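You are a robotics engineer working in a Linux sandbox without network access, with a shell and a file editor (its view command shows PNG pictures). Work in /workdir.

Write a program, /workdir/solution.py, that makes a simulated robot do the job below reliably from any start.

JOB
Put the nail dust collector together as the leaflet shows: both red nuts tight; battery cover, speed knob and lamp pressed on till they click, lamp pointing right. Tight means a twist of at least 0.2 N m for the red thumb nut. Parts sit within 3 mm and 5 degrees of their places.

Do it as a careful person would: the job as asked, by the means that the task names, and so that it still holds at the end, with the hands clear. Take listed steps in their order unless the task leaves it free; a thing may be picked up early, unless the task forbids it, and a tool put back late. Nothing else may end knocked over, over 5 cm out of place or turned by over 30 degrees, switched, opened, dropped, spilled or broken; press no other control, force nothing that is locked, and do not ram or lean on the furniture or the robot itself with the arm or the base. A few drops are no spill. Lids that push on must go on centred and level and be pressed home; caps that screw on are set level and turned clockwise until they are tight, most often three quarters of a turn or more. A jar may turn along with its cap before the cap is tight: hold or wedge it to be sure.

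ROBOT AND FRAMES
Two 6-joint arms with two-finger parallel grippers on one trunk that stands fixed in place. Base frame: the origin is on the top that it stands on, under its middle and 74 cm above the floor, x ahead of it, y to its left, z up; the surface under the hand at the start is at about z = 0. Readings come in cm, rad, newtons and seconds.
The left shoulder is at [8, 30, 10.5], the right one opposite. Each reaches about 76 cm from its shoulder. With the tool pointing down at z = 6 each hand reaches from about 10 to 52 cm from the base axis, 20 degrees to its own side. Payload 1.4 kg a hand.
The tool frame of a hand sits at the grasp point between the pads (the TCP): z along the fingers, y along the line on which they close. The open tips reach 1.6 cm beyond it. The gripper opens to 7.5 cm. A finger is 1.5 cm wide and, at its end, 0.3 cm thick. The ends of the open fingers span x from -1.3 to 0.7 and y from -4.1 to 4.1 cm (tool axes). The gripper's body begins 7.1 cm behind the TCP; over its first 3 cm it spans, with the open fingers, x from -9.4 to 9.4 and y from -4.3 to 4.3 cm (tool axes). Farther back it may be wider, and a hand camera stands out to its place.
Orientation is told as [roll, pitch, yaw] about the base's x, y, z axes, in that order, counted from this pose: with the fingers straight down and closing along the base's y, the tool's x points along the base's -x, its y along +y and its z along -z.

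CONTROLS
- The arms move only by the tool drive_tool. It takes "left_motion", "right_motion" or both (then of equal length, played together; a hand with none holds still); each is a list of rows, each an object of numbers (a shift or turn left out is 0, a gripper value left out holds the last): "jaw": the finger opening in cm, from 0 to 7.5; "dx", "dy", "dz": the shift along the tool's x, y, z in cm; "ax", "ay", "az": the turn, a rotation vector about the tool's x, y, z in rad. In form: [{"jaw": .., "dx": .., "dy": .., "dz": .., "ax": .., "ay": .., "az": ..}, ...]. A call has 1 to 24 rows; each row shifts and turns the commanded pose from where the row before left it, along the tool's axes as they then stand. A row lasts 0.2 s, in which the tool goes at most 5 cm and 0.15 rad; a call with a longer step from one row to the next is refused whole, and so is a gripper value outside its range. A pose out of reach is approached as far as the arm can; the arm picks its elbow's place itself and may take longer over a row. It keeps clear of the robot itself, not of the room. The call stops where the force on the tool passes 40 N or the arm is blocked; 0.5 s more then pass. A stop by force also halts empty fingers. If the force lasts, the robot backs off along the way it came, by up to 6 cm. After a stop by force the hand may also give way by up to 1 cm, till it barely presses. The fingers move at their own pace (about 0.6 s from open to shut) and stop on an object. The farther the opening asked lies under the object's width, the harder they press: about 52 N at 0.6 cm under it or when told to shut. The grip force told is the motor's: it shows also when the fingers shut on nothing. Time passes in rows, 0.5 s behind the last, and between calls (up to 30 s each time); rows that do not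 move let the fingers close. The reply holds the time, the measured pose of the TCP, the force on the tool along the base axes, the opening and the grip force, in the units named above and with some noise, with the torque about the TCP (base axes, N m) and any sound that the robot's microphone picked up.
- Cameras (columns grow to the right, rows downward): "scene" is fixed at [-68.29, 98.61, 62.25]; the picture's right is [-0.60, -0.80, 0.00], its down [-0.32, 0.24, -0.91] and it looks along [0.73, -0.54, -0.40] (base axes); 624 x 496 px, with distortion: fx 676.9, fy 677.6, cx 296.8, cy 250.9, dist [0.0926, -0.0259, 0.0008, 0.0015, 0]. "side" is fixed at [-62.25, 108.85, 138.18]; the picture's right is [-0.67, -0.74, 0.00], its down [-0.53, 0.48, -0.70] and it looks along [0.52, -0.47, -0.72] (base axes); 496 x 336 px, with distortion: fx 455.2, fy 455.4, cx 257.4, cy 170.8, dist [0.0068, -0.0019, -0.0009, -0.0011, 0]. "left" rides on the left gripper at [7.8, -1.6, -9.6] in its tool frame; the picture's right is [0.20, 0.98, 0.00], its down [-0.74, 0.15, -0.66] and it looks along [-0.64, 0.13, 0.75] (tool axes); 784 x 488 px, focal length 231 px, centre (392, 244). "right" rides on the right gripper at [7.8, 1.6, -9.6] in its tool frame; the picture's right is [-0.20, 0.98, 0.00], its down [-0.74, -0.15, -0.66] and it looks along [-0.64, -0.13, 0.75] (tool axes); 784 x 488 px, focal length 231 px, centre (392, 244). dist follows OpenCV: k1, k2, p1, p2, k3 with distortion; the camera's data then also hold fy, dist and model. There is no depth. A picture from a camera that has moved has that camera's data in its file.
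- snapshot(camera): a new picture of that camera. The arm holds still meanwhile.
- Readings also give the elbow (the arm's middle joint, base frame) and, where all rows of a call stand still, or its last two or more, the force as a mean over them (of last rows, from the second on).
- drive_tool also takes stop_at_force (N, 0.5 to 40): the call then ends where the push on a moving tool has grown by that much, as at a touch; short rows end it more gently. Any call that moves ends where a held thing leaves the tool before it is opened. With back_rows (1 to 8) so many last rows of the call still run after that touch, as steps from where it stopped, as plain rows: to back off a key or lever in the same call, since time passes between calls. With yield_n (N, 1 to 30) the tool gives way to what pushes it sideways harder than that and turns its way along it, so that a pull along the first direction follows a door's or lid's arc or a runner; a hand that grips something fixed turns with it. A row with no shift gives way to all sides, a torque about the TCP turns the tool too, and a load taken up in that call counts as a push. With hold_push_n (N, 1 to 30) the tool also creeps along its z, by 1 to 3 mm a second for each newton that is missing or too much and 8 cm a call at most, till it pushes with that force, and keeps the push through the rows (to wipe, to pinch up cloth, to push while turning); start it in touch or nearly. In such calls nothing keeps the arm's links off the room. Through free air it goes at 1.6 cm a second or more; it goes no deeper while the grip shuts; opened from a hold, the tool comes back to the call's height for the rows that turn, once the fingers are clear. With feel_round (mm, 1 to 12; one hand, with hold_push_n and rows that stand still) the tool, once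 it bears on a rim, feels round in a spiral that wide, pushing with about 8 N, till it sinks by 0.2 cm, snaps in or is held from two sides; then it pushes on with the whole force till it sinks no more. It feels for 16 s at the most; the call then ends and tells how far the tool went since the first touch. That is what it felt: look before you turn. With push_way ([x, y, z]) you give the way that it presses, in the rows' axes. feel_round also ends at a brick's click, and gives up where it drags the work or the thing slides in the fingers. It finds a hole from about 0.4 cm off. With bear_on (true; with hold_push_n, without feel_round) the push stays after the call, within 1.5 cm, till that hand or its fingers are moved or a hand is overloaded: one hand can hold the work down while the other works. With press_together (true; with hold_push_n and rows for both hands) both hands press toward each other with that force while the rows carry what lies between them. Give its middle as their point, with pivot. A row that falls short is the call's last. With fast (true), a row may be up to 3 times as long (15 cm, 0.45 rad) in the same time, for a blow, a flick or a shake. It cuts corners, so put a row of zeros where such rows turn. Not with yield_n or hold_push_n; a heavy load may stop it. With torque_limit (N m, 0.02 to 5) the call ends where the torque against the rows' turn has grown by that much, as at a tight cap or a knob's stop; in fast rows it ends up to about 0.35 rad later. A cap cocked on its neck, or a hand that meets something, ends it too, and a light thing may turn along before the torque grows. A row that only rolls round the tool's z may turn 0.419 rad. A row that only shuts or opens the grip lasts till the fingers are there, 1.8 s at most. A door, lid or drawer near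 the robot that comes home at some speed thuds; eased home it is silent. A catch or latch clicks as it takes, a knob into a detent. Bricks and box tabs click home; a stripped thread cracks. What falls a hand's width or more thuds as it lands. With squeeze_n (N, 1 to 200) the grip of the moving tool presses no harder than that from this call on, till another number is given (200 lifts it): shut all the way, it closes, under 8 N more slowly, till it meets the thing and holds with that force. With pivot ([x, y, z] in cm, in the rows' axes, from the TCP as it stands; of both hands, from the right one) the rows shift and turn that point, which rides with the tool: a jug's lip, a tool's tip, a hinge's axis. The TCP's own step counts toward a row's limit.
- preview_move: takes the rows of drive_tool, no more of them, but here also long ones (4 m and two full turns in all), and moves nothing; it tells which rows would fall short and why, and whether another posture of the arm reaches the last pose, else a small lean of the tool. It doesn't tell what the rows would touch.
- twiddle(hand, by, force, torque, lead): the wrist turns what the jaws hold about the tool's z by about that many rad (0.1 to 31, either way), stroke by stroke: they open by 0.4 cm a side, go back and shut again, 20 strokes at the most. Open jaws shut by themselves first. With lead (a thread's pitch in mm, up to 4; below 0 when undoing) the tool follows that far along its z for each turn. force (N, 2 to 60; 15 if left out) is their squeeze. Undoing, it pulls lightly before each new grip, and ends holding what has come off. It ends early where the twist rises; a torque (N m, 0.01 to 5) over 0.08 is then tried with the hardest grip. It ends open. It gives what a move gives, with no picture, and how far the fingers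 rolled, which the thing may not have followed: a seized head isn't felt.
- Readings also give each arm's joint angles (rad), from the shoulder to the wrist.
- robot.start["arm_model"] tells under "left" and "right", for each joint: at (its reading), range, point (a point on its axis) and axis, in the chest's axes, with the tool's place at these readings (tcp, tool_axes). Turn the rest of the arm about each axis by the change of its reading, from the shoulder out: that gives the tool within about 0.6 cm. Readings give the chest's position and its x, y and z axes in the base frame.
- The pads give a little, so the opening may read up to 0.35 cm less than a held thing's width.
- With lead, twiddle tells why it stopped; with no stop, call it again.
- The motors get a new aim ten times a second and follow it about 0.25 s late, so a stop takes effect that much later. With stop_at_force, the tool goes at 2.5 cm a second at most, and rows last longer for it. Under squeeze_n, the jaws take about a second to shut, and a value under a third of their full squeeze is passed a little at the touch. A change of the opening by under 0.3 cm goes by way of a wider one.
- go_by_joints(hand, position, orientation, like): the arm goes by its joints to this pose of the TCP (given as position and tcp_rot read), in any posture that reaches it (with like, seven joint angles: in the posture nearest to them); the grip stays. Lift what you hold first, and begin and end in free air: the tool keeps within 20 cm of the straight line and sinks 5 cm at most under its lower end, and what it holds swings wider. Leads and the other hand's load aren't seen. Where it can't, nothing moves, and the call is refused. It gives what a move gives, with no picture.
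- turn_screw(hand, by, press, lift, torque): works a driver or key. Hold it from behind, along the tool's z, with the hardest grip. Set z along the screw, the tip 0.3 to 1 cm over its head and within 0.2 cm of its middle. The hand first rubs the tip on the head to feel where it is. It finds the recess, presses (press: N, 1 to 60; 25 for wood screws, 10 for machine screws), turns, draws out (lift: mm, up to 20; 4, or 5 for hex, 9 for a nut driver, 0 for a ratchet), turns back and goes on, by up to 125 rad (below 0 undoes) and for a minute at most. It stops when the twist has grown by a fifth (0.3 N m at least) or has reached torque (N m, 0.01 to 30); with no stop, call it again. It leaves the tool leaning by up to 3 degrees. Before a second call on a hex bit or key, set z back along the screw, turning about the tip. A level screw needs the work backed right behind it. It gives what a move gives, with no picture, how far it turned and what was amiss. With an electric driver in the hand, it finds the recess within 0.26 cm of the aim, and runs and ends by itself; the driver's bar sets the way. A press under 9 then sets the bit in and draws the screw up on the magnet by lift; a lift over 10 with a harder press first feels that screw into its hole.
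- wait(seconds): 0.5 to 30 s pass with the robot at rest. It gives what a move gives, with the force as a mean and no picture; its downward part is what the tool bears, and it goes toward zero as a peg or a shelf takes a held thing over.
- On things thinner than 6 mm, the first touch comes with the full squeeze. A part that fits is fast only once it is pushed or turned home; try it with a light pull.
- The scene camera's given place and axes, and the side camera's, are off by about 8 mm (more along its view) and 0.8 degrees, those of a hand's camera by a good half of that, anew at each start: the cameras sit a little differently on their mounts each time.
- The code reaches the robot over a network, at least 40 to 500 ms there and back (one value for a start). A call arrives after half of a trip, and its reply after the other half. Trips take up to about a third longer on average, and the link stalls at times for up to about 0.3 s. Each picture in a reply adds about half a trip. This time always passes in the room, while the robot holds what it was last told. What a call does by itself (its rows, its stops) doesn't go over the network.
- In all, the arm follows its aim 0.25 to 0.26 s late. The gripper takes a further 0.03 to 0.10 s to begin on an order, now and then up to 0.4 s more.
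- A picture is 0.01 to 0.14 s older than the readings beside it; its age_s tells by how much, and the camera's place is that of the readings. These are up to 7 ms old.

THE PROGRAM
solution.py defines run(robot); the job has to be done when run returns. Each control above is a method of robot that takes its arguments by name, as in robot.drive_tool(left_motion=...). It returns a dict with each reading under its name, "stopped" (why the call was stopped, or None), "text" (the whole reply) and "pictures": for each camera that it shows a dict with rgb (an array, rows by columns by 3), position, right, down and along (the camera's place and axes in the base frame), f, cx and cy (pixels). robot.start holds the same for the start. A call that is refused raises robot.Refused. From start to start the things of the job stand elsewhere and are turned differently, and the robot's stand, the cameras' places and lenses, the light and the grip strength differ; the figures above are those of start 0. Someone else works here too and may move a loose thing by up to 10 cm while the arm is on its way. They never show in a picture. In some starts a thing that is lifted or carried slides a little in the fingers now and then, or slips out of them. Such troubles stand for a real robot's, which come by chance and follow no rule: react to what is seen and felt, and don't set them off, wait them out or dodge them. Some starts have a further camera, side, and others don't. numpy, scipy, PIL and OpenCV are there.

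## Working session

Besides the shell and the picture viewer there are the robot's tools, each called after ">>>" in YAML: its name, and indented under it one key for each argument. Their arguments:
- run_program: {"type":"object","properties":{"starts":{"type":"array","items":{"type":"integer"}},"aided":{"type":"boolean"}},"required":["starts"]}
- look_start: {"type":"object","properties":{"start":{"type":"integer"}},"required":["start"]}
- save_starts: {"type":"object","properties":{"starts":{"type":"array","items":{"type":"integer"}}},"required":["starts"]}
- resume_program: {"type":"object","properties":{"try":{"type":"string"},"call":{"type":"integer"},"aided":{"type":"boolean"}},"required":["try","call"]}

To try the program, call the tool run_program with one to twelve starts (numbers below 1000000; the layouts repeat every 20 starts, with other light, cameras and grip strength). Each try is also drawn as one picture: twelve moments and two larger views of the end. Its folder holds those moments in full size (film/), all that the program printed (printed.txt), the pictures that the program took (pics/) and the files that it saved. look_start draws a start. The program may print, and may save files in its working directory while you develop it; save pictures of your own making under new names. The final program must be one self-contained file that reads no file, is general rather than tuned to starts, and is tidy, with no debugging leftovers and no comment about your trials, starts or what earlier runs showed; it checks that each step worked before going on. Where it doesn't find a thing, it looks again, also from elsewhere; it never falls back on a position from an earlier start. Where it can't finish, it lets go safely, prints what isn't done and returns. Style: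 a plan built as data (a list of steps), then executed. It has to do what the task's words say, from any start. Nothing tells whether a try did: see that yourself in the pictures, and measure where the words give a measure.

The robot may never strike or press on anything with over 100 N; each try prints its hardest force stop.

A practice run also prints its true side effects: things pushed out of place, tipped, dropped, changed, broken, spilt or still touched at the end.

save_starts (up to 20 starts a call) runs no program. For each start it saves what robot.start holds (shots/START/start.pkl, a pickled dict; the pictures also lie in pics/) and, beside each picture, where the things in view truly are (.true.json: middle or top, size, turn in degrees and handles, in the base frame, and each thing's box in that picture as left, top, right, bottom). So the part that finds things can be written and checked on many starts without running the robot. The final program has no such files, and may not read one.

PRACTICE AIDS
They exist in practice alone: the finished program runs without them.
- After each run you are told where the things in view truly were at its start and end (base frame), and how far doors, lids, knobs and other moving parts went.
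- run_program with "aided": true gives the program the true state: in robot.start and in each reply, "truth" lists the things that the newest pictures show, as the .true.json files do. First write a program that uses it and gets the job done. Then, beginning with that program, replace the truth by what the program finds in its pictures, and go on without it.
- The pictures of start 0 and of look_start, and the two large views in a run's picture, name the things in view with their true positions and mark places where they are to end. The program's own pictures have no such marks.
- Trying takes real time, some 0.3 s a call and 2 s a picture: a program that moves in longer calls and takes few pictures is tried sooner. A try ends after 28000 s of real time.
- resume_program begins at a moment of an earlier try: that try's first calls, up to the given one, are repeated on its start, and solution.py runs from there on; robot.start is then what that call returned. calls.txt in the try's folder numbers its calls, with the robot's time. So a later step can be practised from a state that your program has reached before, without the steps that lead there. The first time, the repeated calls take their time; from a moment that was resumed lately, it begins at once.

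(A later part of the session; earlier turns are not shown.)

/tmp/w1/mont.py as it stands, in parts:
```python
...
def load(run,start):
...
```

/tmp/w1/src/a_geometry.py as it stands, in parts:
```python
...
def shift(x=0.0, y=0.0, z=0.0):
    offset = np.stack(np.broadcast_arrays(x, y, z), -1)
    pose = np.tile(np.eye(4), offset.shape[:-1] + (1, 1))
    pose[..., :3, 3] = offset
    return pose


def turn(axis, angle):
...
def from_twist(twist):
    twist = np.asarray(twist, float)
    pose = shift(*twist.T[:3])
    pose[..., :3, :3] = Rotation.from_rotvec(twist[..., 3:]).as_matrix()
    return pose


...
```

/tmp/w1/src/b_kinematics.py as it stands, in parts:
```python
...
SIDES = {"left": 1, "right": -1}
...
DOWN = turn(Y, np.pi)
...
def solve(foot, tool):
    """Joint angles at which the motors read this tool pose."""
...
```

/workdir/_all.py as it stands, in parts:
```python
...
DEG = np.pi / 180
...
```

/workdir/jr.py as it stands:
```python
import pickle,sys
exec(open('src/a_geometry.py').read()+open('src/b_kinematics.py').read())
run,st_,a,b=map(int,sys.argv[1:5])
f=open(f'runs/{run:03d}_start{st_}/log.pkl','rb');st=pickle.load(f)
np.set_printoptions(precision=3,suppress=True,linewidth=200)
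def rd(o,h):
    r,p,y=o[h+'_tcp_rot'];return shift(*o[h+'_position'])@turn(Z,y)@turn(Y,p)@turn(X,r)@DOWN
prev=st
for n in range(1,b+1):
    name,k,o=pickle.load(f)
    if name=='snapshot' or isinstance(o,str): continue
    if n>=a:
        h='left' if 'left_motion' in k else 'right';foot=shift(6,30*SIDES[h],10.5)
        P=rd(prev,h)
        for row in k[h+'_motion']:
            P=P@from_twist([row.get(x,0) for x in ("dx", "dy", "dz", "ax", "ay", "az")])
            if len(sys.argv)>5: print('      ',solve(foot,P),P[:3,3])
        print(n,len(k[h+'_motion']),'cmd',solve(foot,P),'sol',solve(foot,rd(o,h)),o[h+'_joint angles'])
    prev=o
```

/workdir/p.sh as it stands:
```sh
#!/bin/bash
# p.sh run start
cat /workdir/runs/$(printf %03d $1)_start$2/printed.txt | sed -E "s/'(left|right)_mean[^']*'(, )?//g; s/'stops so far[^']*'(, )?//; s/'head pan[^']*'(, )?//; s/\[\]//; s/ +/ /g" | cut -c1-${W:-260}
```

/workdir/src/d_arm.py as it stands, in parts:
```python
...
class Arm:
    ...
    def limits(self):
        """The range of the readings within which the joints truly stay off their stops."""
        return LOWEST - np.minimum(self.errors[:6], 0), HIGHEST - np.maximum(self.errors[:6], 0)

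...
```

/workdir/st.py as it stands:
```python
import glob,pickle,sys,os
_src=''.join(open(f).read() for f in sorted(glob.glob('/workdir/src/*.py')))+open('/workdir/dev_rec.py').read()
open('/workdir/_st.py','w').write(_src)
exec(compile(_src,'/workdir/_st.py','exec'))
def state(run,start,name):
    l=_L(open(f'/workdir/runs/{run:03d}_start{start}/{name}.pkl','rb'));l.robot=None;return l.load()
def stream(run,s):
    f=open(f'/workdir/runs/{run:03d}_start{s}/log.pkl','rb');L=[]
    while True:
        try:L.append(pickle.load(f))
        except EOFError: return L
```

```bash
cd /workdir && for a in "54 405 409" "50 431 433" "58 582 585" "58 613 614" "67 572 579"; do set -- $a; echo "--- $a"; python jr.py 30 $1 $2 $3 | cut -c1-200; done; cat > t31.py <<'E'
exec(open('st.py').read())
for s in (54,50,58,67):
    j=state(30,s,'s7')
    for a in j.arms: print(s,a.hand,a.errors[:6]/DEG, a.limits[0],a.limits[1])
E
python t31.py
```

```text
--- 54 405 409
405 4 cmd [0.588 1.001 0.847 0.692 0.267 0.495] sol [0.589 0.991 0.867 0.667 0.269 0.494] [-0.588, 0.991, 0.0, 0.867, 0.667, 1.302, -0.496]
407 1 cmd [0.589 0.991 0.867 0.667 0.269 0.494] sol [0.589 0.99  0.863 0.668 0.276 0.491] [-0.588, 0.991, 0.0, 0.86, 0.67, 1.293, -0.492]
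408 4 cmd [0.591 0.986 0.794 0.736 0.29  0.48 ] sol [0.589 1.    0.806 0.759 0.277 0.484] [-0.59, 1.002, 0.0, 0.803, 0.763, 1.293, -0.485]
409 1 cmd [0.59  1.009 0.83  0.77  0.278 0.477] sol [0.591 1.001 0.812 0.751 0.284 0.479] [-0.59, 1.002, 0.0, 0.812, 0.752, 1.288, -0.478]
--- 50 431 433
431 18 cmd [-1.088  0.612  0.897  1.124  0.052  0.094] sol [-1.09   0.603  0.937  1.111  0.026  0.099] [1.089, 0.604, 0.0, 0.935, 1.112, 1.545, -0.099]
432 1 cmd [-1.082  0.612  0.96   1.122  0.022  0.099] sol [-1.09   0.601  0.972  1.109  0.023  0.103] [1.089, 0.6, 0.0, 0.974, 1.107, 1.548, -0.103]
433 6 cmd [-1.119  0.698  0.681  1.289  0.026  0.107] sol [-1.108  0.702  0.676  1.292  0.025  0.107] [1.108, 0.702, 0.0, 0.677, 1.29, 1.545, -0.108]
--- 58 582 585
582 10 cmd [-0.224  1.081  0.587  1.398 -0.053  1.924] sol [-0.227  1.044  0.64   1.346 -0.05   1.927] [-0.227, 1.042, 0.0, 0.646, 1.342, 1.522, 1.929]
584 1 cmd [-0.227  1.061  0.608  1.394 -0.041  1.924] sol [-0.228  1.081  0.574  1.32  -0.048  1.923] [-0.229, 1.082, 0.0, 0.571, 1.321, 1.524, 1.923]
585 1 cmd [-0.229  1.088  0.555  1.232 -0.064  1.927] sol [-0.228  1.084  0.569  1.314 -0.054  1.926] [-0.229, 1.084, 0.0, 0.571, 1.312, 1.515, 1.927]
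--- 58 613 614
613 20 cmd [-0.331  0.903  0.55   1.408  0.086 -0.968] sol [-0.331  0.899  0.535  1.331  0.09  -0.972] [-0.332, 0.902, 0.0, 0.531, 1.333, 1.658, -0.972]
614 1 cmd [-0.33   0.887  0.541  1.239  0.093 -0.978] sol [-0.33   0.91   0.485  1.302  0.088 -0.972] [-0.33, 0.911, 0.0, 0.482, 1.304, 1.66, -0.972]
--- 67 572 579
573 5 cmd [-0.028  1.144  0.707  1.169 -0.704  1.726] sol [-0.025  1.152  0.677  1.192 -0.704  1.732] [-0.024, 1.152, 0.0, 0.677, 1.192, 0.866, 1.731]
575 1 cmd [-0.023  1.155  0.696  1.181 -0.707  1.725] sol [-0.024  1.145  0.693  1.177 -0.707  1.726] [-0.024, 1.143, 0.0, 0.7, 1.173, 0.864, 1.726]
576 1 cmd [-0.023  1.154  0.696  1.178 -0.708  1.724] sol [-0.023  1.142  0.702  1.167 -0.715  1.729] [-0.024, 1.145, 0.0, 0.698, 1.169, 0.855, 1.728]
577 1 cmd [-0.022  1.154  0.699  1.177 -0.709  1.724] sol [-0.024  1.146  0.694  1.175 -0.715  1.72 ] [-0.024, 1.15, 0.0, 0.688, 1.18, 0.855, 1.717]
578 1 cmd [-0.022  1.154  0.696  1.179 -0.709  1.723] sol [-0.024  1.151  0.686  1.181 -0.714  1.717] [-0.024, 1.15, 0.0, 0.691, 1.178, 0.855, 1.717]
579 1 cmd [-0.033  1.136  0.667  1.177 -0.728  1.717] sol [-0.027  1.163  0.662  1.199 -0.717  1.717] [-0.026, 1.162, 0.0, 0.663, 1.197, 0.855, 1.717]
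54 left [ 0.00  0.60 -0.09 -1.95 -0.35 -1.30] [-2.58 -1.53  0.47 -1.50 -1.53 -2.04] [ 2.58  2.05  3.05  1.53  1.53  2.06]
54 right [ 0.29  0.23  0.15  1.14  0.82 -2.53] [-2.58 -1.53  0.47 -1.53 -1.53 -2.01] [ 2.58  2.06  3.05  1.52  1.52  2.06]
50 left [ 0.16  0.22  0.03  2.15  0.76 -1.71] [-2.58 -1.53  0.47 -1.53 -1.53 -2.03] [ 2.58  2.06  3.05  1.50  1.52  2.06]
50 right [ 0.10  0.44  0.22  4.86  0.25  2.31] [-2.58 -1.53  0.47 -1.53 -1.53 -2.06] [ 2.58  2.05  3.05  1.45  1.53  2.02]
58 left [ 0.11  0.47 -0.25  2.82  1.02  1.61] [-2.58 -1.53  0.47 -1.53 -1.53 -2.06] [ 2.58  2.05  3.05  1.49  1.52  2.03]
58 right [ 0.44  0.57  0.31  4.45  2.09 -1.00] [-2.58 -1.53  0.47 -1.53 -1.53 -2.04] [ 2.57  2.05  3.05  1.46  1.50  2.06]
67 left [-0.06  0.32 -0.27 -1.08  1.42 -6.04] [-2.58 -1.53  0.47 -1.52 -1.53 -1.95] [ 2.58  2.05  3.05  1.53  1.51  2.06]
67 right [ 0.06  0.36 -0.10  0.39  1.35 -0.04] [-2.58 -1.53  0.47 -1.53 -1.53 -2.06] [ 2.58  2.05  3.05  1.53  1.51  2.06]
```

```bash
cd /workdir && cat > jr2.py <<'E'
import pickle,sys
exec(open('src/a_geometry.py').read()+open('src/b_kinematics.py').read())
run,st_,a,b=map(int,sys.argv[1:5])
f=open(f'runs/{run:03d}_start{st_}/log.pkl','rb');st=pickle.load(f)
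np.set_printoptions(precision=3,suppress=True,linewidth=200,floatmode='fixed',sign=' ')
def rd(o,h):
    r,p,y=o[h+'_tcp_rot'];return shift(*o[h+'_position'])@turn(Z,y)@turn(Y,p)@turn(X,r)@DOWN
C={h:rd(st,h) for h in SIDES}
for n in range(1,b+1):
    name,k,o=pickle.load(f)
    if name=='snapshot' or isinstance(o,str): continue
    for h in SIDES:
        if h+'_motion' not in k: continue
        foot=shift(6,30*SIDES[h],10.5)
        for row in k[h+'_motion']:
            C[h]=C[h]@from_twist([row.get(x,0) for x in ("dx", "dy", "dz", "ax", "ay", "az")])
        if o['stopped'] and 'measured' in o['text']: C[h]=rd(o,h)
        if n>=a:
            M=rd(o,h)
            print(n,h[0],len(k[h+'_motion']),'sol',solve(foot,M),'cmd-sol',solve(foot,C[h])-solve(foot,M),'dp',(C[h]-M)[:3,3].round(2),'short' if 'short by' in o['text'] else '')
E
python jr2.py 30 58 575 620; echo;  python jr2.py 30 54 396 412
```

```text
576 r 24 sol [-0.060  0.440  1.219  1.177 -0.053  1.734] cmd-sol [ 0.002  0.017 -0.018  0.012 -0.000  0.009] dp [ 0.180  0.080 -0.260] 
577 r 4 sol [-0.227  0.466  1.308  1.083 -0.056  1.921] cmd-sol [ 0.005  0.007 -0.012  0.008  0.002  0.013] dp [ 0.160  0.140  0.020] 
578 r 1 sol [-0.225  0.465  1.311  1.082 -0.052  1.926] cmd-sol [ 0.003  0.008 -0.015  0.009 -0.002  0.007] dp [ 0.180  0.120  0.090] 
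580 r 8 sol [-0.225  0.751  1.073  1.041 -0.053  1.926] cmd-sol [ 0.003 -0.001 -0.006  0.003  0.004  0.007] dp [ 0.120  0.080  0.250] 
582 r 10 sol [-0.227  1.044  0.640  1.346 -0.050  1.927] cmd-sol [ 0.005  0.040 -0.069  0.060 -0.001  0.003] dp [-0.260  0.380 -0.300] 
584 r 1 sol [-0.228  1.081  0.574  1.320 -0.048  1.923] cmd-sol [ 0.007  0.023 -0.042  0.138  0.006  0.005] dp [-2.460  0.850 -0.560] 
585 r 1 sol [-0.228  1.084  0.569  1.314 -0.054  1.926] cmd-sol [ 0.005  0.031 -0.063  0.059 -0.004  0.005] dp [-0.330  0.420 -0.060] 
586 r 1 sol [-0.228  1.087  0.564  1.318 -0.055  1.926] cmd-sol [ 0.005  0.028 -0.058  0.055 -0.003  0.005] dp [-0.310  0.410 -0.050] 
588 r 7 sol [-0.321  1.034  0.583  1.343 -0.314  1.869] cmd-sol [ 0.003  0.022 -0.048  0.068 -0.003 -0.001] dp [-0.670  0.470 -0.070] 
590 r 5 sol [-0.324  1.009  0.770  1.227 -0.315  1.868] cmd-sol [ 0.002  0.006 -0.006  0.007 -0.003 -0.000] dp [-0.030  0.160 -0.130] 
592 r 1 sol [-0.327  0.997  0.829  1.179 -0.318  1.864] cmd-sol [ 0.003  0.000 -0.021  0.010  0.003 -0.004] dp [ 0.240  0.020  0.540] 
593 r 1 sol [-0.327  0.988  0.823  1.172 -0.314  1.860] cmd-sol [ 0.002  0.003 -0.021  0.012  0.005 -0.001] dp [ 0.180  0.010  0.400] 
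594 r 1 sol [-0.327  0.988  0.817  1.178 -0.305  1.856] cmd-sol [ 0.003  0.003 -0.016  0.006 -0.004  0.002] dp [ 0.230  0.150  0.310] 
595 r 4 sol [-0.324  0.986  0.753  1.255 -0.305  1.862] cmd-sol [ 0.003  0.021 -0.052  0.030 -0.007  0.002] dp [ 0.290  0.160  0.370] 
597 r 24 sol [ 0.446  0.096  1.378  1.423 -0.051  0.198] cmd-sol [ 0.000  0.003 -0.017  0.008 -0.001 -0.008] dp [ 0.080  0.030  0.330] 
598 r 18 sol [ 1.147  0.032  1.430  1.426  0.179 -1.307] cmd-sol [-0.007 -0.005 -0.008  0.004  0.007 -0.018] dp [ 0.300 -0.160  0.430] 
600 r 6 sol [ 1.239  0.021  1.817  1.219  0.211 -1.510] cmd-sol [-0.004 -0.001 -0.014  0.007  0.010 -0.011] dp [ 0.320  0.080  0.480] 
602 r 4 sol [ 1.237  0.019  1.845  1.190  0.210 -1.517] cmd-sol [-0.004  0.001 -0.016  0.008  0.012 -0.007] dp [ 0.360  0.100  0.490] 
603 r 4 sol [ 1.235  0.018  1.862  1.169  0.217 -1.522] cmd-sol [-0.007  0.006 -0.012  0.002  0.004 -0.006] dp [ 0.340  0.100  0.170] 
604 r 1 sol [ 1.231  0.020  1.875  1.153  0.226 -1.520] cmd-sol [-0.006  0.008 -0.014  0.005 -0.004 -0.007] dp [ 0.200  0.190  0.140] 
605 r 1 sol [ 1.233  0.024  1.885  1.139  0.226 -1.517] cmd-sol [-0.005  0.006 -0.015  0.008 -0.004 -0.006] dp [ 0.140  0.160  0.200] 
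606 r 4 sol [ 1.237  0.024  1.895  1.127  0.225 -1.516] cmd-sol [-0.002  0.006 -0.007  0.001 -0.002 -0.005] dp [ 0.090  0.140  0.000] 
607 r 1 sol [ 1.236  0.024  1.896  1.126  0.225 -1.517] cmd-sol [ 0.000  0.008  0.002 -0.009 -0.003 -0.004] dp [ 0.010  0.200 -0.260] 
609 r 1 sol [ 1.232  0.025  1.894  1.128  0.224 -1.519] cmd-sol [-0.001  0.001 -0.011  0.008  0.001 -0.004] dp [ 0.080  0.100  0.290] 
610 r 1 sol [ 1.232  0.026  1.894  1.129  0.225 -1.517] cmd-sol [-0.001 -0.000 -0.011  0.007  0.001 -0.006] dp [ 0.080  0.100  0.300] 
611 r 5 sol [ 1.231  0.014  1.763  1.272  0.226 -1.521] cmd-sol [-0.008  0.007 -0.028  0.019 -0.001 -0.005] dp [ 0.270  0.080  0.520] 
613 r 20 sol [-0.331  0.899  0.535  1.331  0.090 -0.972] cmd-sol [ 0.001  0.049 -0.092  0.139 -0.004  0.007] dp [-1.740  0.730 -0.590] 
614 r 1 sol [-0.330  0.910  0.485  1.302  0.088 -0.972] cmd-sol [ 0.001  0.034 -0.050  0.084  0.002  0.002] dp [-1.090  0.410 -0.820] 
615 r 4 sol [-0.337  0.892  0.572  1.348  0.086 -0.969] cmd-sol [ 0.002  0.026 -0.040  0.028  0.003  0.002] dp [ 0.010  0.070 -0.280] 
616 r 1 sol [-0.337  0.888  0.584  1.345  0.086 -0.970] cmd-sol [ 0.002  0.029 -0.053  0.031  0.002  0.003] dp [ 0.120  0.030 -0.090] 
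618 r 7 sol [-0.366  0.789  0.996  1.267  0.084 -0.963] cmd-sol [ 0.002  0.010 -0.016  0.018 -0.000  0.004] dp [-0.080  0.150 -0.060] 
620 r 5 sol [-0.427  0.818  1.051  1.284  0.090 -1.011] cmd-sol [ 0.002  0.013 -0.019  0.016  0.003  0.000] dp [ 0.030  0.060 -0.080] 

396 l 6 sol [ 0.702  0.294  1.159  1.357  0.003  0.004] cmd-sol [-0.009  0.035 -0.047  0.021 -0.005 -0.009] dp [ 0.610  0.160 -0.020] 
398 l 16 sol [ 1.050  0.303  1.155  1.352  0.530 -1.498] cmd-sol [-0.011  0.024 -0.040  0.019 -0.007 -0.014] dp [ 0.500  0.130  0.090] 
400 l 18 sol [ 0.682  0.927  0.568  1.079  0.321  0.128] cmd-sol [-0.011  0.085 -0.156  0.077 -0.010  0.003] dp [ 0.650 -0.020 -0.230] 
401 l 1 sol [ 0.682  0.929  0.563  1.079  0.321  0.128] cmd-sol [-0.010  0.083 -0.152  0.077 -0.010  0.003] dp [ 0.590 -0.050 -0.300] 
403 l 8 sol [ 0.590  1.010  0.723  0.795  0.270  0.493] cmd-sol [-0.006  0.027 -0.048  0.021 -0.006  0.003] dp [ 0.400 -0.020 -0.080] 
405 l 4 sol [ 0.589  0.991  0.867  0.667  0.269  0.494] cmd-sol [-0.007  0.033 -0.060  0.043 -0.008  0.004] dp [ 0.270 -0.120 -0.220] 
407 l 1 sol [ 0.589  0.990  0.863  0.668  0.276  0.491] cmd-sol [-0.007  0.034 -0.056  0.041 -0.015  0.007] dp [ 0.140 -0.040 -0.420] 
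408 l 4 sol [ 0.589  1.000  0.806  0.759  0.277  0.484] cmd-sol [-0.006  0.026 -0.078  0.022 -0.002  0.003] dp [ 0.970  0.290  1.050] 
409 l 1 sol [ 0.591  1.001  0.812  0.751  0.284  0.479] cmd-sol [-0.006  0.033 -0.060  0.041 -0.008  0.001] dp [ 0.240 -0.120 -0.250] 
410 l 24 sol [-0.343 -0.148  1.723  1.250  0.596  1.004] cmd-sol [ 0.005  0.008 -0.027  0.003  0.025  0.017] dp [ 0.410 -0.370  0.730] 
411 l 1 sol [-0.349 -0.164  1.758  1.229  0.598  1.008] cmd-sol [ 0.006  0.012 -0.032  0.006  0.024  0.016] dp [ 0.460 -0.370  0.740] 
```

```bash
cd /workdir && W=260 bash p.sh 30 58 | awk '/=== STEP 11/,/ #597 /'; cat lk.py
```

```text
=== STEP 11 place wrist rest cpu 95
STATE s11 call 575
 > wrist rest PICK right 0 0 4.74 T[-42.13 16.82] z-8.54 yaw79 tilt0
 #576 t1244.3 r [ 52.25 -27.54 15.77] F [4.6, -0.3, 3.7] [-0.04, 0.07, 0.04] g 3.46 0.0 
 #577 t1246.1 r [ 53.12 -35.70 12.63] F [7.6, -1.7, 3.1] [-0.04, 0.1, -0.03] g 3.46 0.0 
 #578 t1247.6 r [ 53.10 -35.68 12.56] F [0.9, -0.1, 1.0] [0.03, -0.02, 0.01] g 6.56 0.1 
 look #579 nudge [ 0.03 -0.00 0.02 -0.04 -0.01 0.02] brush 0.90/0.84/277| rest 0.96/0.87/663| lamp 0.82/0.82/103
 #580 t1251.3 r [ 58.98 -37.02 6.99] F [10.1, -2.6, 2.1] [0.02, 0.1, 0.03] g 6.56 0.1 
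 look #581 nudge [-0.02 -0.03 0.07 -0.09 -0.05 0.06] brush 0.91/0.35/299| rest 0.90/0.69/708
 #582 t1255.4 r [ 59.74 -37.34 3.45] F [-11.8, 2.2, -2.6] [-0.04, -0.14, -0.03] g 6.56 0.0 
 look #583 nudge [ 0.03 0.20 0.24 -0.44 0.25 0.05] brush 0.52/0.38/291[-1.79 0.15 0.00 -0.00 -0.00 -0.00]| rest 0.92/0.48/724[-0.00 0.06 0.00 0.00 0.00 0.03]
 #584 t1257.8 r [ 61.33 -37.79 3.58] F [-1.2, 0.2, -3.2] [-0.15, -0.58, -0.04] g 6.56 0.0 
 #585 t1259.0 r [ 61.58 -37.72 3.68] F [-1.6, 0.6, -1.1] [-0.08, -0.13, -0.01] g 6.56 0.1 
place wrist rest: something is in the right arm's way
 > wrist rest PICK right 16 0 4.74 T[-42.89 16.86] z-8.54 yaw77 tilt0
 #586 t1260.8 r [ 61.56 -37.71 3.67] F [-4.6, 1.7, -1.2] [-0.06, -0.17, -0.04] g 6.56 0.0 
 look #587 nudge [-0.02 -0.07 0.06 0.06 0.01 -0.02] brush 0.93/0.50/262[ 1.61 -0.26 -0.00 -0.00 0.00 -0.00]| rest 0.93/0.47/727[ 0.19 -1.39 0.00 0.00 -0.00 -1.23]
 #588 t1264.3 r [ 60.76 -38.57 7.54] F [-9.0, 4.0, -1.7] [-0.16, -0.23, -0.02] g 6.56 0.1 
 look #589 nudge [ 0.04 -0.09 0.09 0.01 -0.02 -0.11] brush 0.93/0.57/332[ 0.15 -0.06 0.00 0.00 0.00 0.00]| rest 0.91/0.72/785[-0.15 -0.16 0.00 0.00 -0.00 -0.17]
 #590 t1267.4 r [ 59.91 -38.46 3.83] F [5.9, -2.4, 0.8] [0.04, 0.02, -0.02] g 6.56 0.1 
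 look #591 nudge [ 0.01 0.07 0.01 0.17 -0.08 0.05] brush 0.92/0.29/307[ 0.07 -0.01 -0.00 -0.00 0.00 -0.00]| rest 0.93/0.63/696
 #592 t1269.8 r [ 59.74 -38.52 2.93] F [3.9, -2.1, 0.1] [0.06, 0.03, -0.01] g 6.56 0.3 
 #593 t1271.1 r [ 60.04 -38.67 3.57] F [-0.4, 0.6, -0.9] [0.02, 0.03, 0.05] g 6.56 0.0 
 #594 t1273.1 r [ 59.99 -38.81 3.66] F [-3.5, 0.9, -0.5] [-0.01, -0.08, -0.01] g 4.75 58.8 {'squeeze_n': 200} 
 #595 t1274.9 r [ 59.73 -38.53 5.30] F [-13.2, 4.5, -2.9] [-0.02, -0.09, 0.0] g 4.75 59.2 
 look #596 nudge [-0.03 0.01 -0.01 0.00 -0.04 -0.11] brush 0.88/0.55/315| rest 0.97/0.59/553[-0.05 0.05 0.04 -0.07 0.19 0.27]
 #597 t1283.7 r [ 32.30 -15.54 20.83] F [5.5, 2.2, 2.9] [0.05, -0.06, -0.05] g 4.75 58.9 
# usage: lk.py run start n[,n...] [zoom] [crop x0 y0 x1 y1]
from dev import *
def looks(run,start):
    f=open(f'/workdir/runs/{int(run):03d}_start{start}/looks.pkl','rb');L=[]
    while True:
        try:L.append(pickle.load(f))
        except EOFError: return L
def stream(run,start):
    f=open(f'/workdir/runs/{int(run):03d}_start{start}/log.pkl','rb');L=[]
    while True:
        try:L.append(pickle.load(f))
        except EOFError: return L
SH={p.name:p.shape for p in make_parts()};SH['housing']=housing_shape();SH['leaflet']=leaflet_shape()
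def render(l,k=1,overlay=True,gamma=.75):
    im=cv2.imdecode(l['jpg'],1);im=(255*(im/255.)**gamma).astype(np.uint8)
    im=cv2.resize(im,None,fx=k,fy=k,interpolation=cv2.INTER_CUBIC);f=l.get('f',230.6)
    if overlay:
      for n,P in l['poses'].items():
        sh=SH[n];T=inv(l['camera'])@P;p=apply(T,sh.points[sh.facing(inv(T)[:3,3])]);p=p[p[:,2]>1]
        for m,Q in l['poses'].items():
            if m!=n and len(p):
                into=inv(Q)@l['camera'];p=p[~SH[m].hides(into[:3,3],apply(into,p))]
        for u in p[:,:2]/p[:,2:]*f+[391.5,243.5]:
            if abs(u).max()<2000: cv2.circle(im,(int((u[0]+.5)*k),int((u[1]+.5)*k)),int(k>2),(0,255,0) if n not in l['held'] else (0,255,255),-1)
    return im[::-1,::-1].copy()
if __name__=='__main__':
    L={l['n']:l for l in looks(sys.argv[1],sys.argv[2])};ns=[int(x) for x in sys.argv[3].split(',')]
    k=float(sys.argv[4]) if len(sys.argv)>4 else 1;ims=[render(L[abs(n)],k,n>0) for n in ns]
    if len(sys.argv)>5:
        x0,y0,x1,y1=[int(float(x)*k) for x in sys.argv[5:9]];ims=[i[y0:y1,x0:x1] for i in ims]
    mont(ims,max(1,min(len(ims),1600//ims[0].shape[1])),'/workdir/v/a.png',labels=ns)
```

```bash
cd /workdir && python lk.py 30 58 581,583,587,591 1.5 150 50 650 420
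```

```text
(no output)
```

View /workdir/v/a.png

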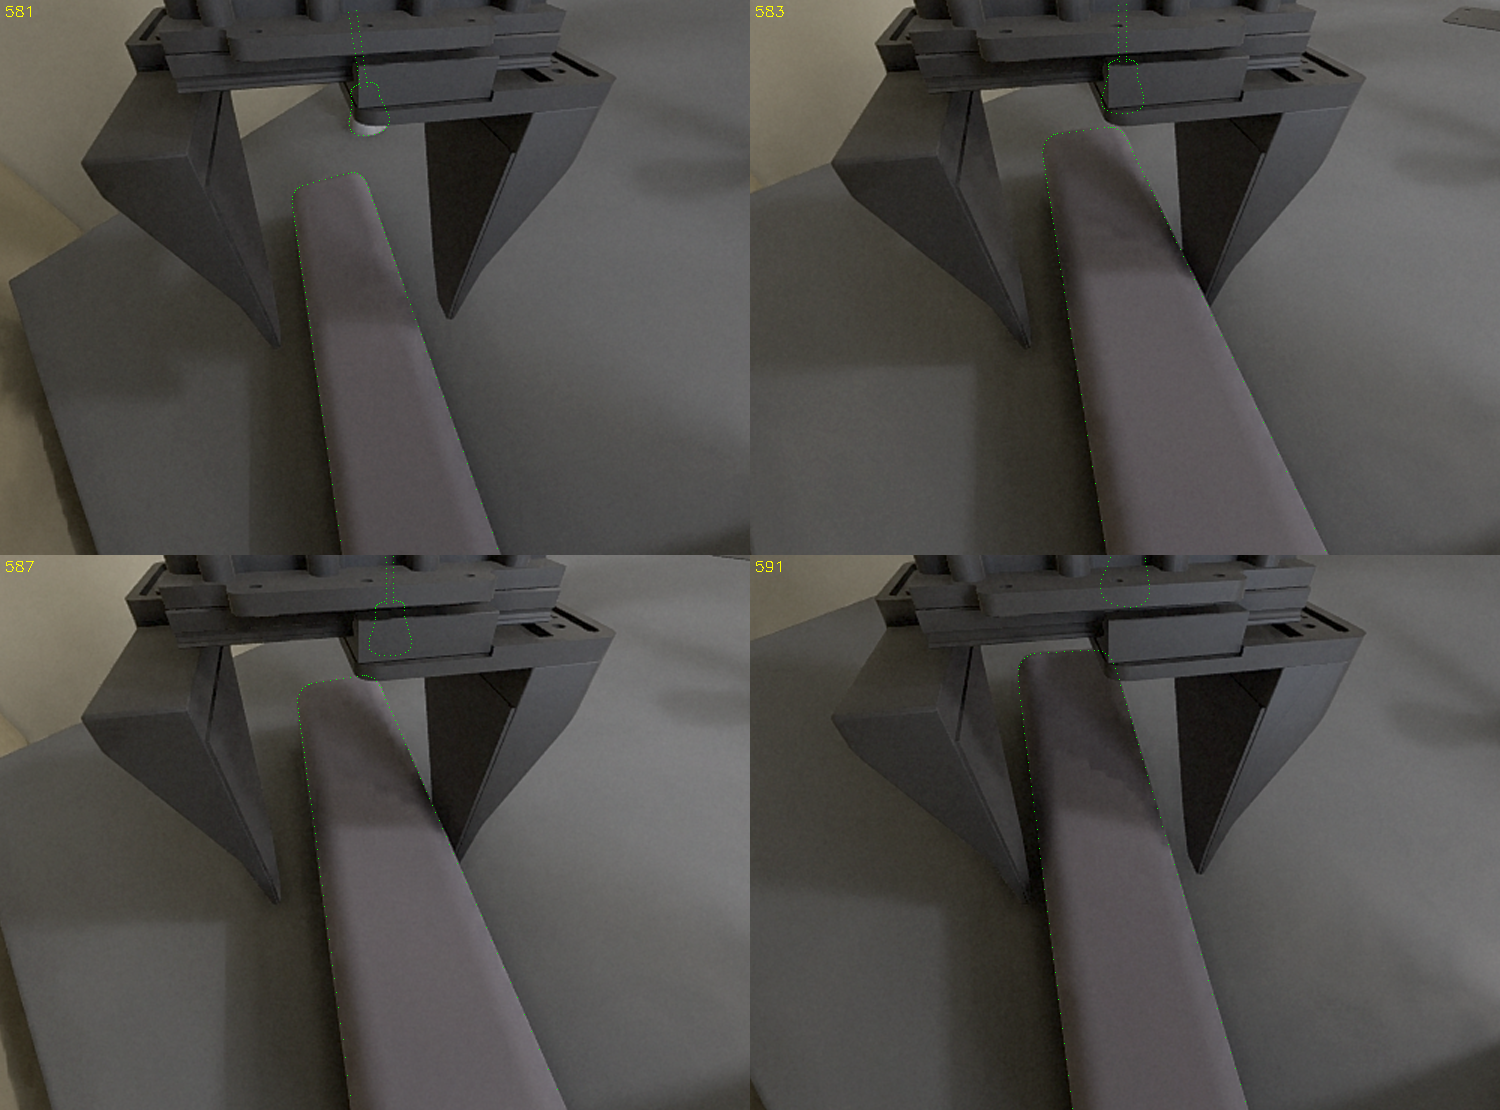

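```bash
cd /workdir && cat > t32.py <<'E'
exec(open('st.py').read())
L=stream(30,58)
for n in (584,613): print(L[n][1] if n==584 else '',L[n][2]['text'])
E
python t32.py
cat > t33.py <<'E'
import pickle,sys,glob
exec(open('src/a_geometry.py').read()+open('src/b_kinematics.py').read())
np.set_printoptions(precision=3,suppress=True,linewidth=200,floatmode='fixed',sign=' ')
def rd(o,h):
    r,p,y=o[h+'_tcp_rot'];return shift(*o[h+'_position'])@turn(Z,y)@turn(Y,p)@turn(X,r)@DOWN
R=[]
for d in sorted(glob.glob('runs/030_start*')+glob.glob('runs/028_start*')):
  f=open(d+'/log.pkl','rb');st=pickle.load(f)
  C={h:rd(st,h) for h in SIDES};n=0
  while True:
    try: name,k,o=pickle.load(f);n+=1
    except EOFError: break
    if name=='snapshot' or isinstance(o,str): continue
    for h in SIDES:
        if h+'_motion' not in k: continue
        foot=shift(6,30*SIDES[h],10.5)
        T=from_twist(np.array([[row.get(x,0) for x in ("dx", "dy", "dz", "ax", "ay", "az")] for row in k[h+'_motion']],float))
        for t in T: C[h]=C[h]@t
        if o['stopped'] and 'measured' in o['text']: C[h]=rd(o,h)
        M=rd(o,h)
        R.append((d[5:],n,h,len(T),C[h].copy(),M,'short by' in o['text'],o[h+'_gripper_force']))
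pickle.dump(R,open('cmdlog.pkl','wb'))
E
python t33.py
```

```text
{'right_motion': [{'dx': -0.3335263675236382, 'dy': -0.5318645689594348, 'dz': 0.07515094959392599, 'ax': 0.027019613062781882, 'ay': -0.019190806842018553, 'az': -0.001998176257309911}]} t: 1257.8
left_position: [18.8, 49.83, 23.65]
left_tcp_rot: [-0.014, -0.408, 1.007]
left_force: [0.3, 0.4, -0.2]
left_ft_torque: [0.0, 0.01, 0.01]
left_finger_gap: 2.05
left_gripper_force: 0.1
left_joint angles: [-1.007, -0.246, 0.0, 1.59, 1.388, 1.557, 0.0]
left_elbow: [3.6, 26.31, 36.11]
right_position: [61.33, -37.79, 3.58]
right_tcp_rot: [0.14, 0.102, -2.14]
right_force: [-1.2, 0.2, -3.2]
right_ft_torque: [-0.15, -0.58, -0.04]
right_finger_gap: 6.56
right_gripper_force: 0.0
right_joint angles: [-0.229, 1.082, 0.0, 0.571, 1.321, 1.524, 1.923]
right_elbow: [30.71, -35.69, 22.91]
right joints allow a turn about the tool's z of: [0.0, -0.175]
chest position: [-0.01, 0.02, 10.5]
chest axes: [[1.0, 0.0, 0.0], [0.0, 1.0, 0.0], [0.0, 0.0, 1.0]]
 t: 1315.3
left_position: [18.8, 49.83, 23.65]
left_tcp_rot: [-0.014, -0.408, 1.009]
left_force: [0.4, 0.1, -0.1]
left_ft_torque: [0.01, 0.04, -0.03]
left_finger_gap: 2.05
left_gripper_force: 0.1
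left_joint angles: [-1.007, -0.246, 0.0, 1.59, 1.388, 1.557, 0.0]
left_elbow: [3.6, 26.21, 36.12]
right_position: [53.99, -51.91, 13.32]
right_tcp_rot: [-0.362, -0.139, 0.649]
right_force: [-9.7, 3.3, -5.9]
right_ft_torque: [-0.24, -0.51, -0.02]
right_finger_gap: 5.64
right_gripper_force: 0.0
right_joint angles: [-0.332, 0.902, 0.0, 0.531, 1.333, 1.658, -0.972]
right_elbow: [27.5, -37.39, 26.91]
right joints allow a turn about the tool's z of: [0.175, -1.047]
chest position: [-0.01, 0.02, 10.5]
chest axes: [[1.0, 0.0, 0.0], [0.0, 1.0, 0.0], [0.0, 0.0, 1.0]]
```

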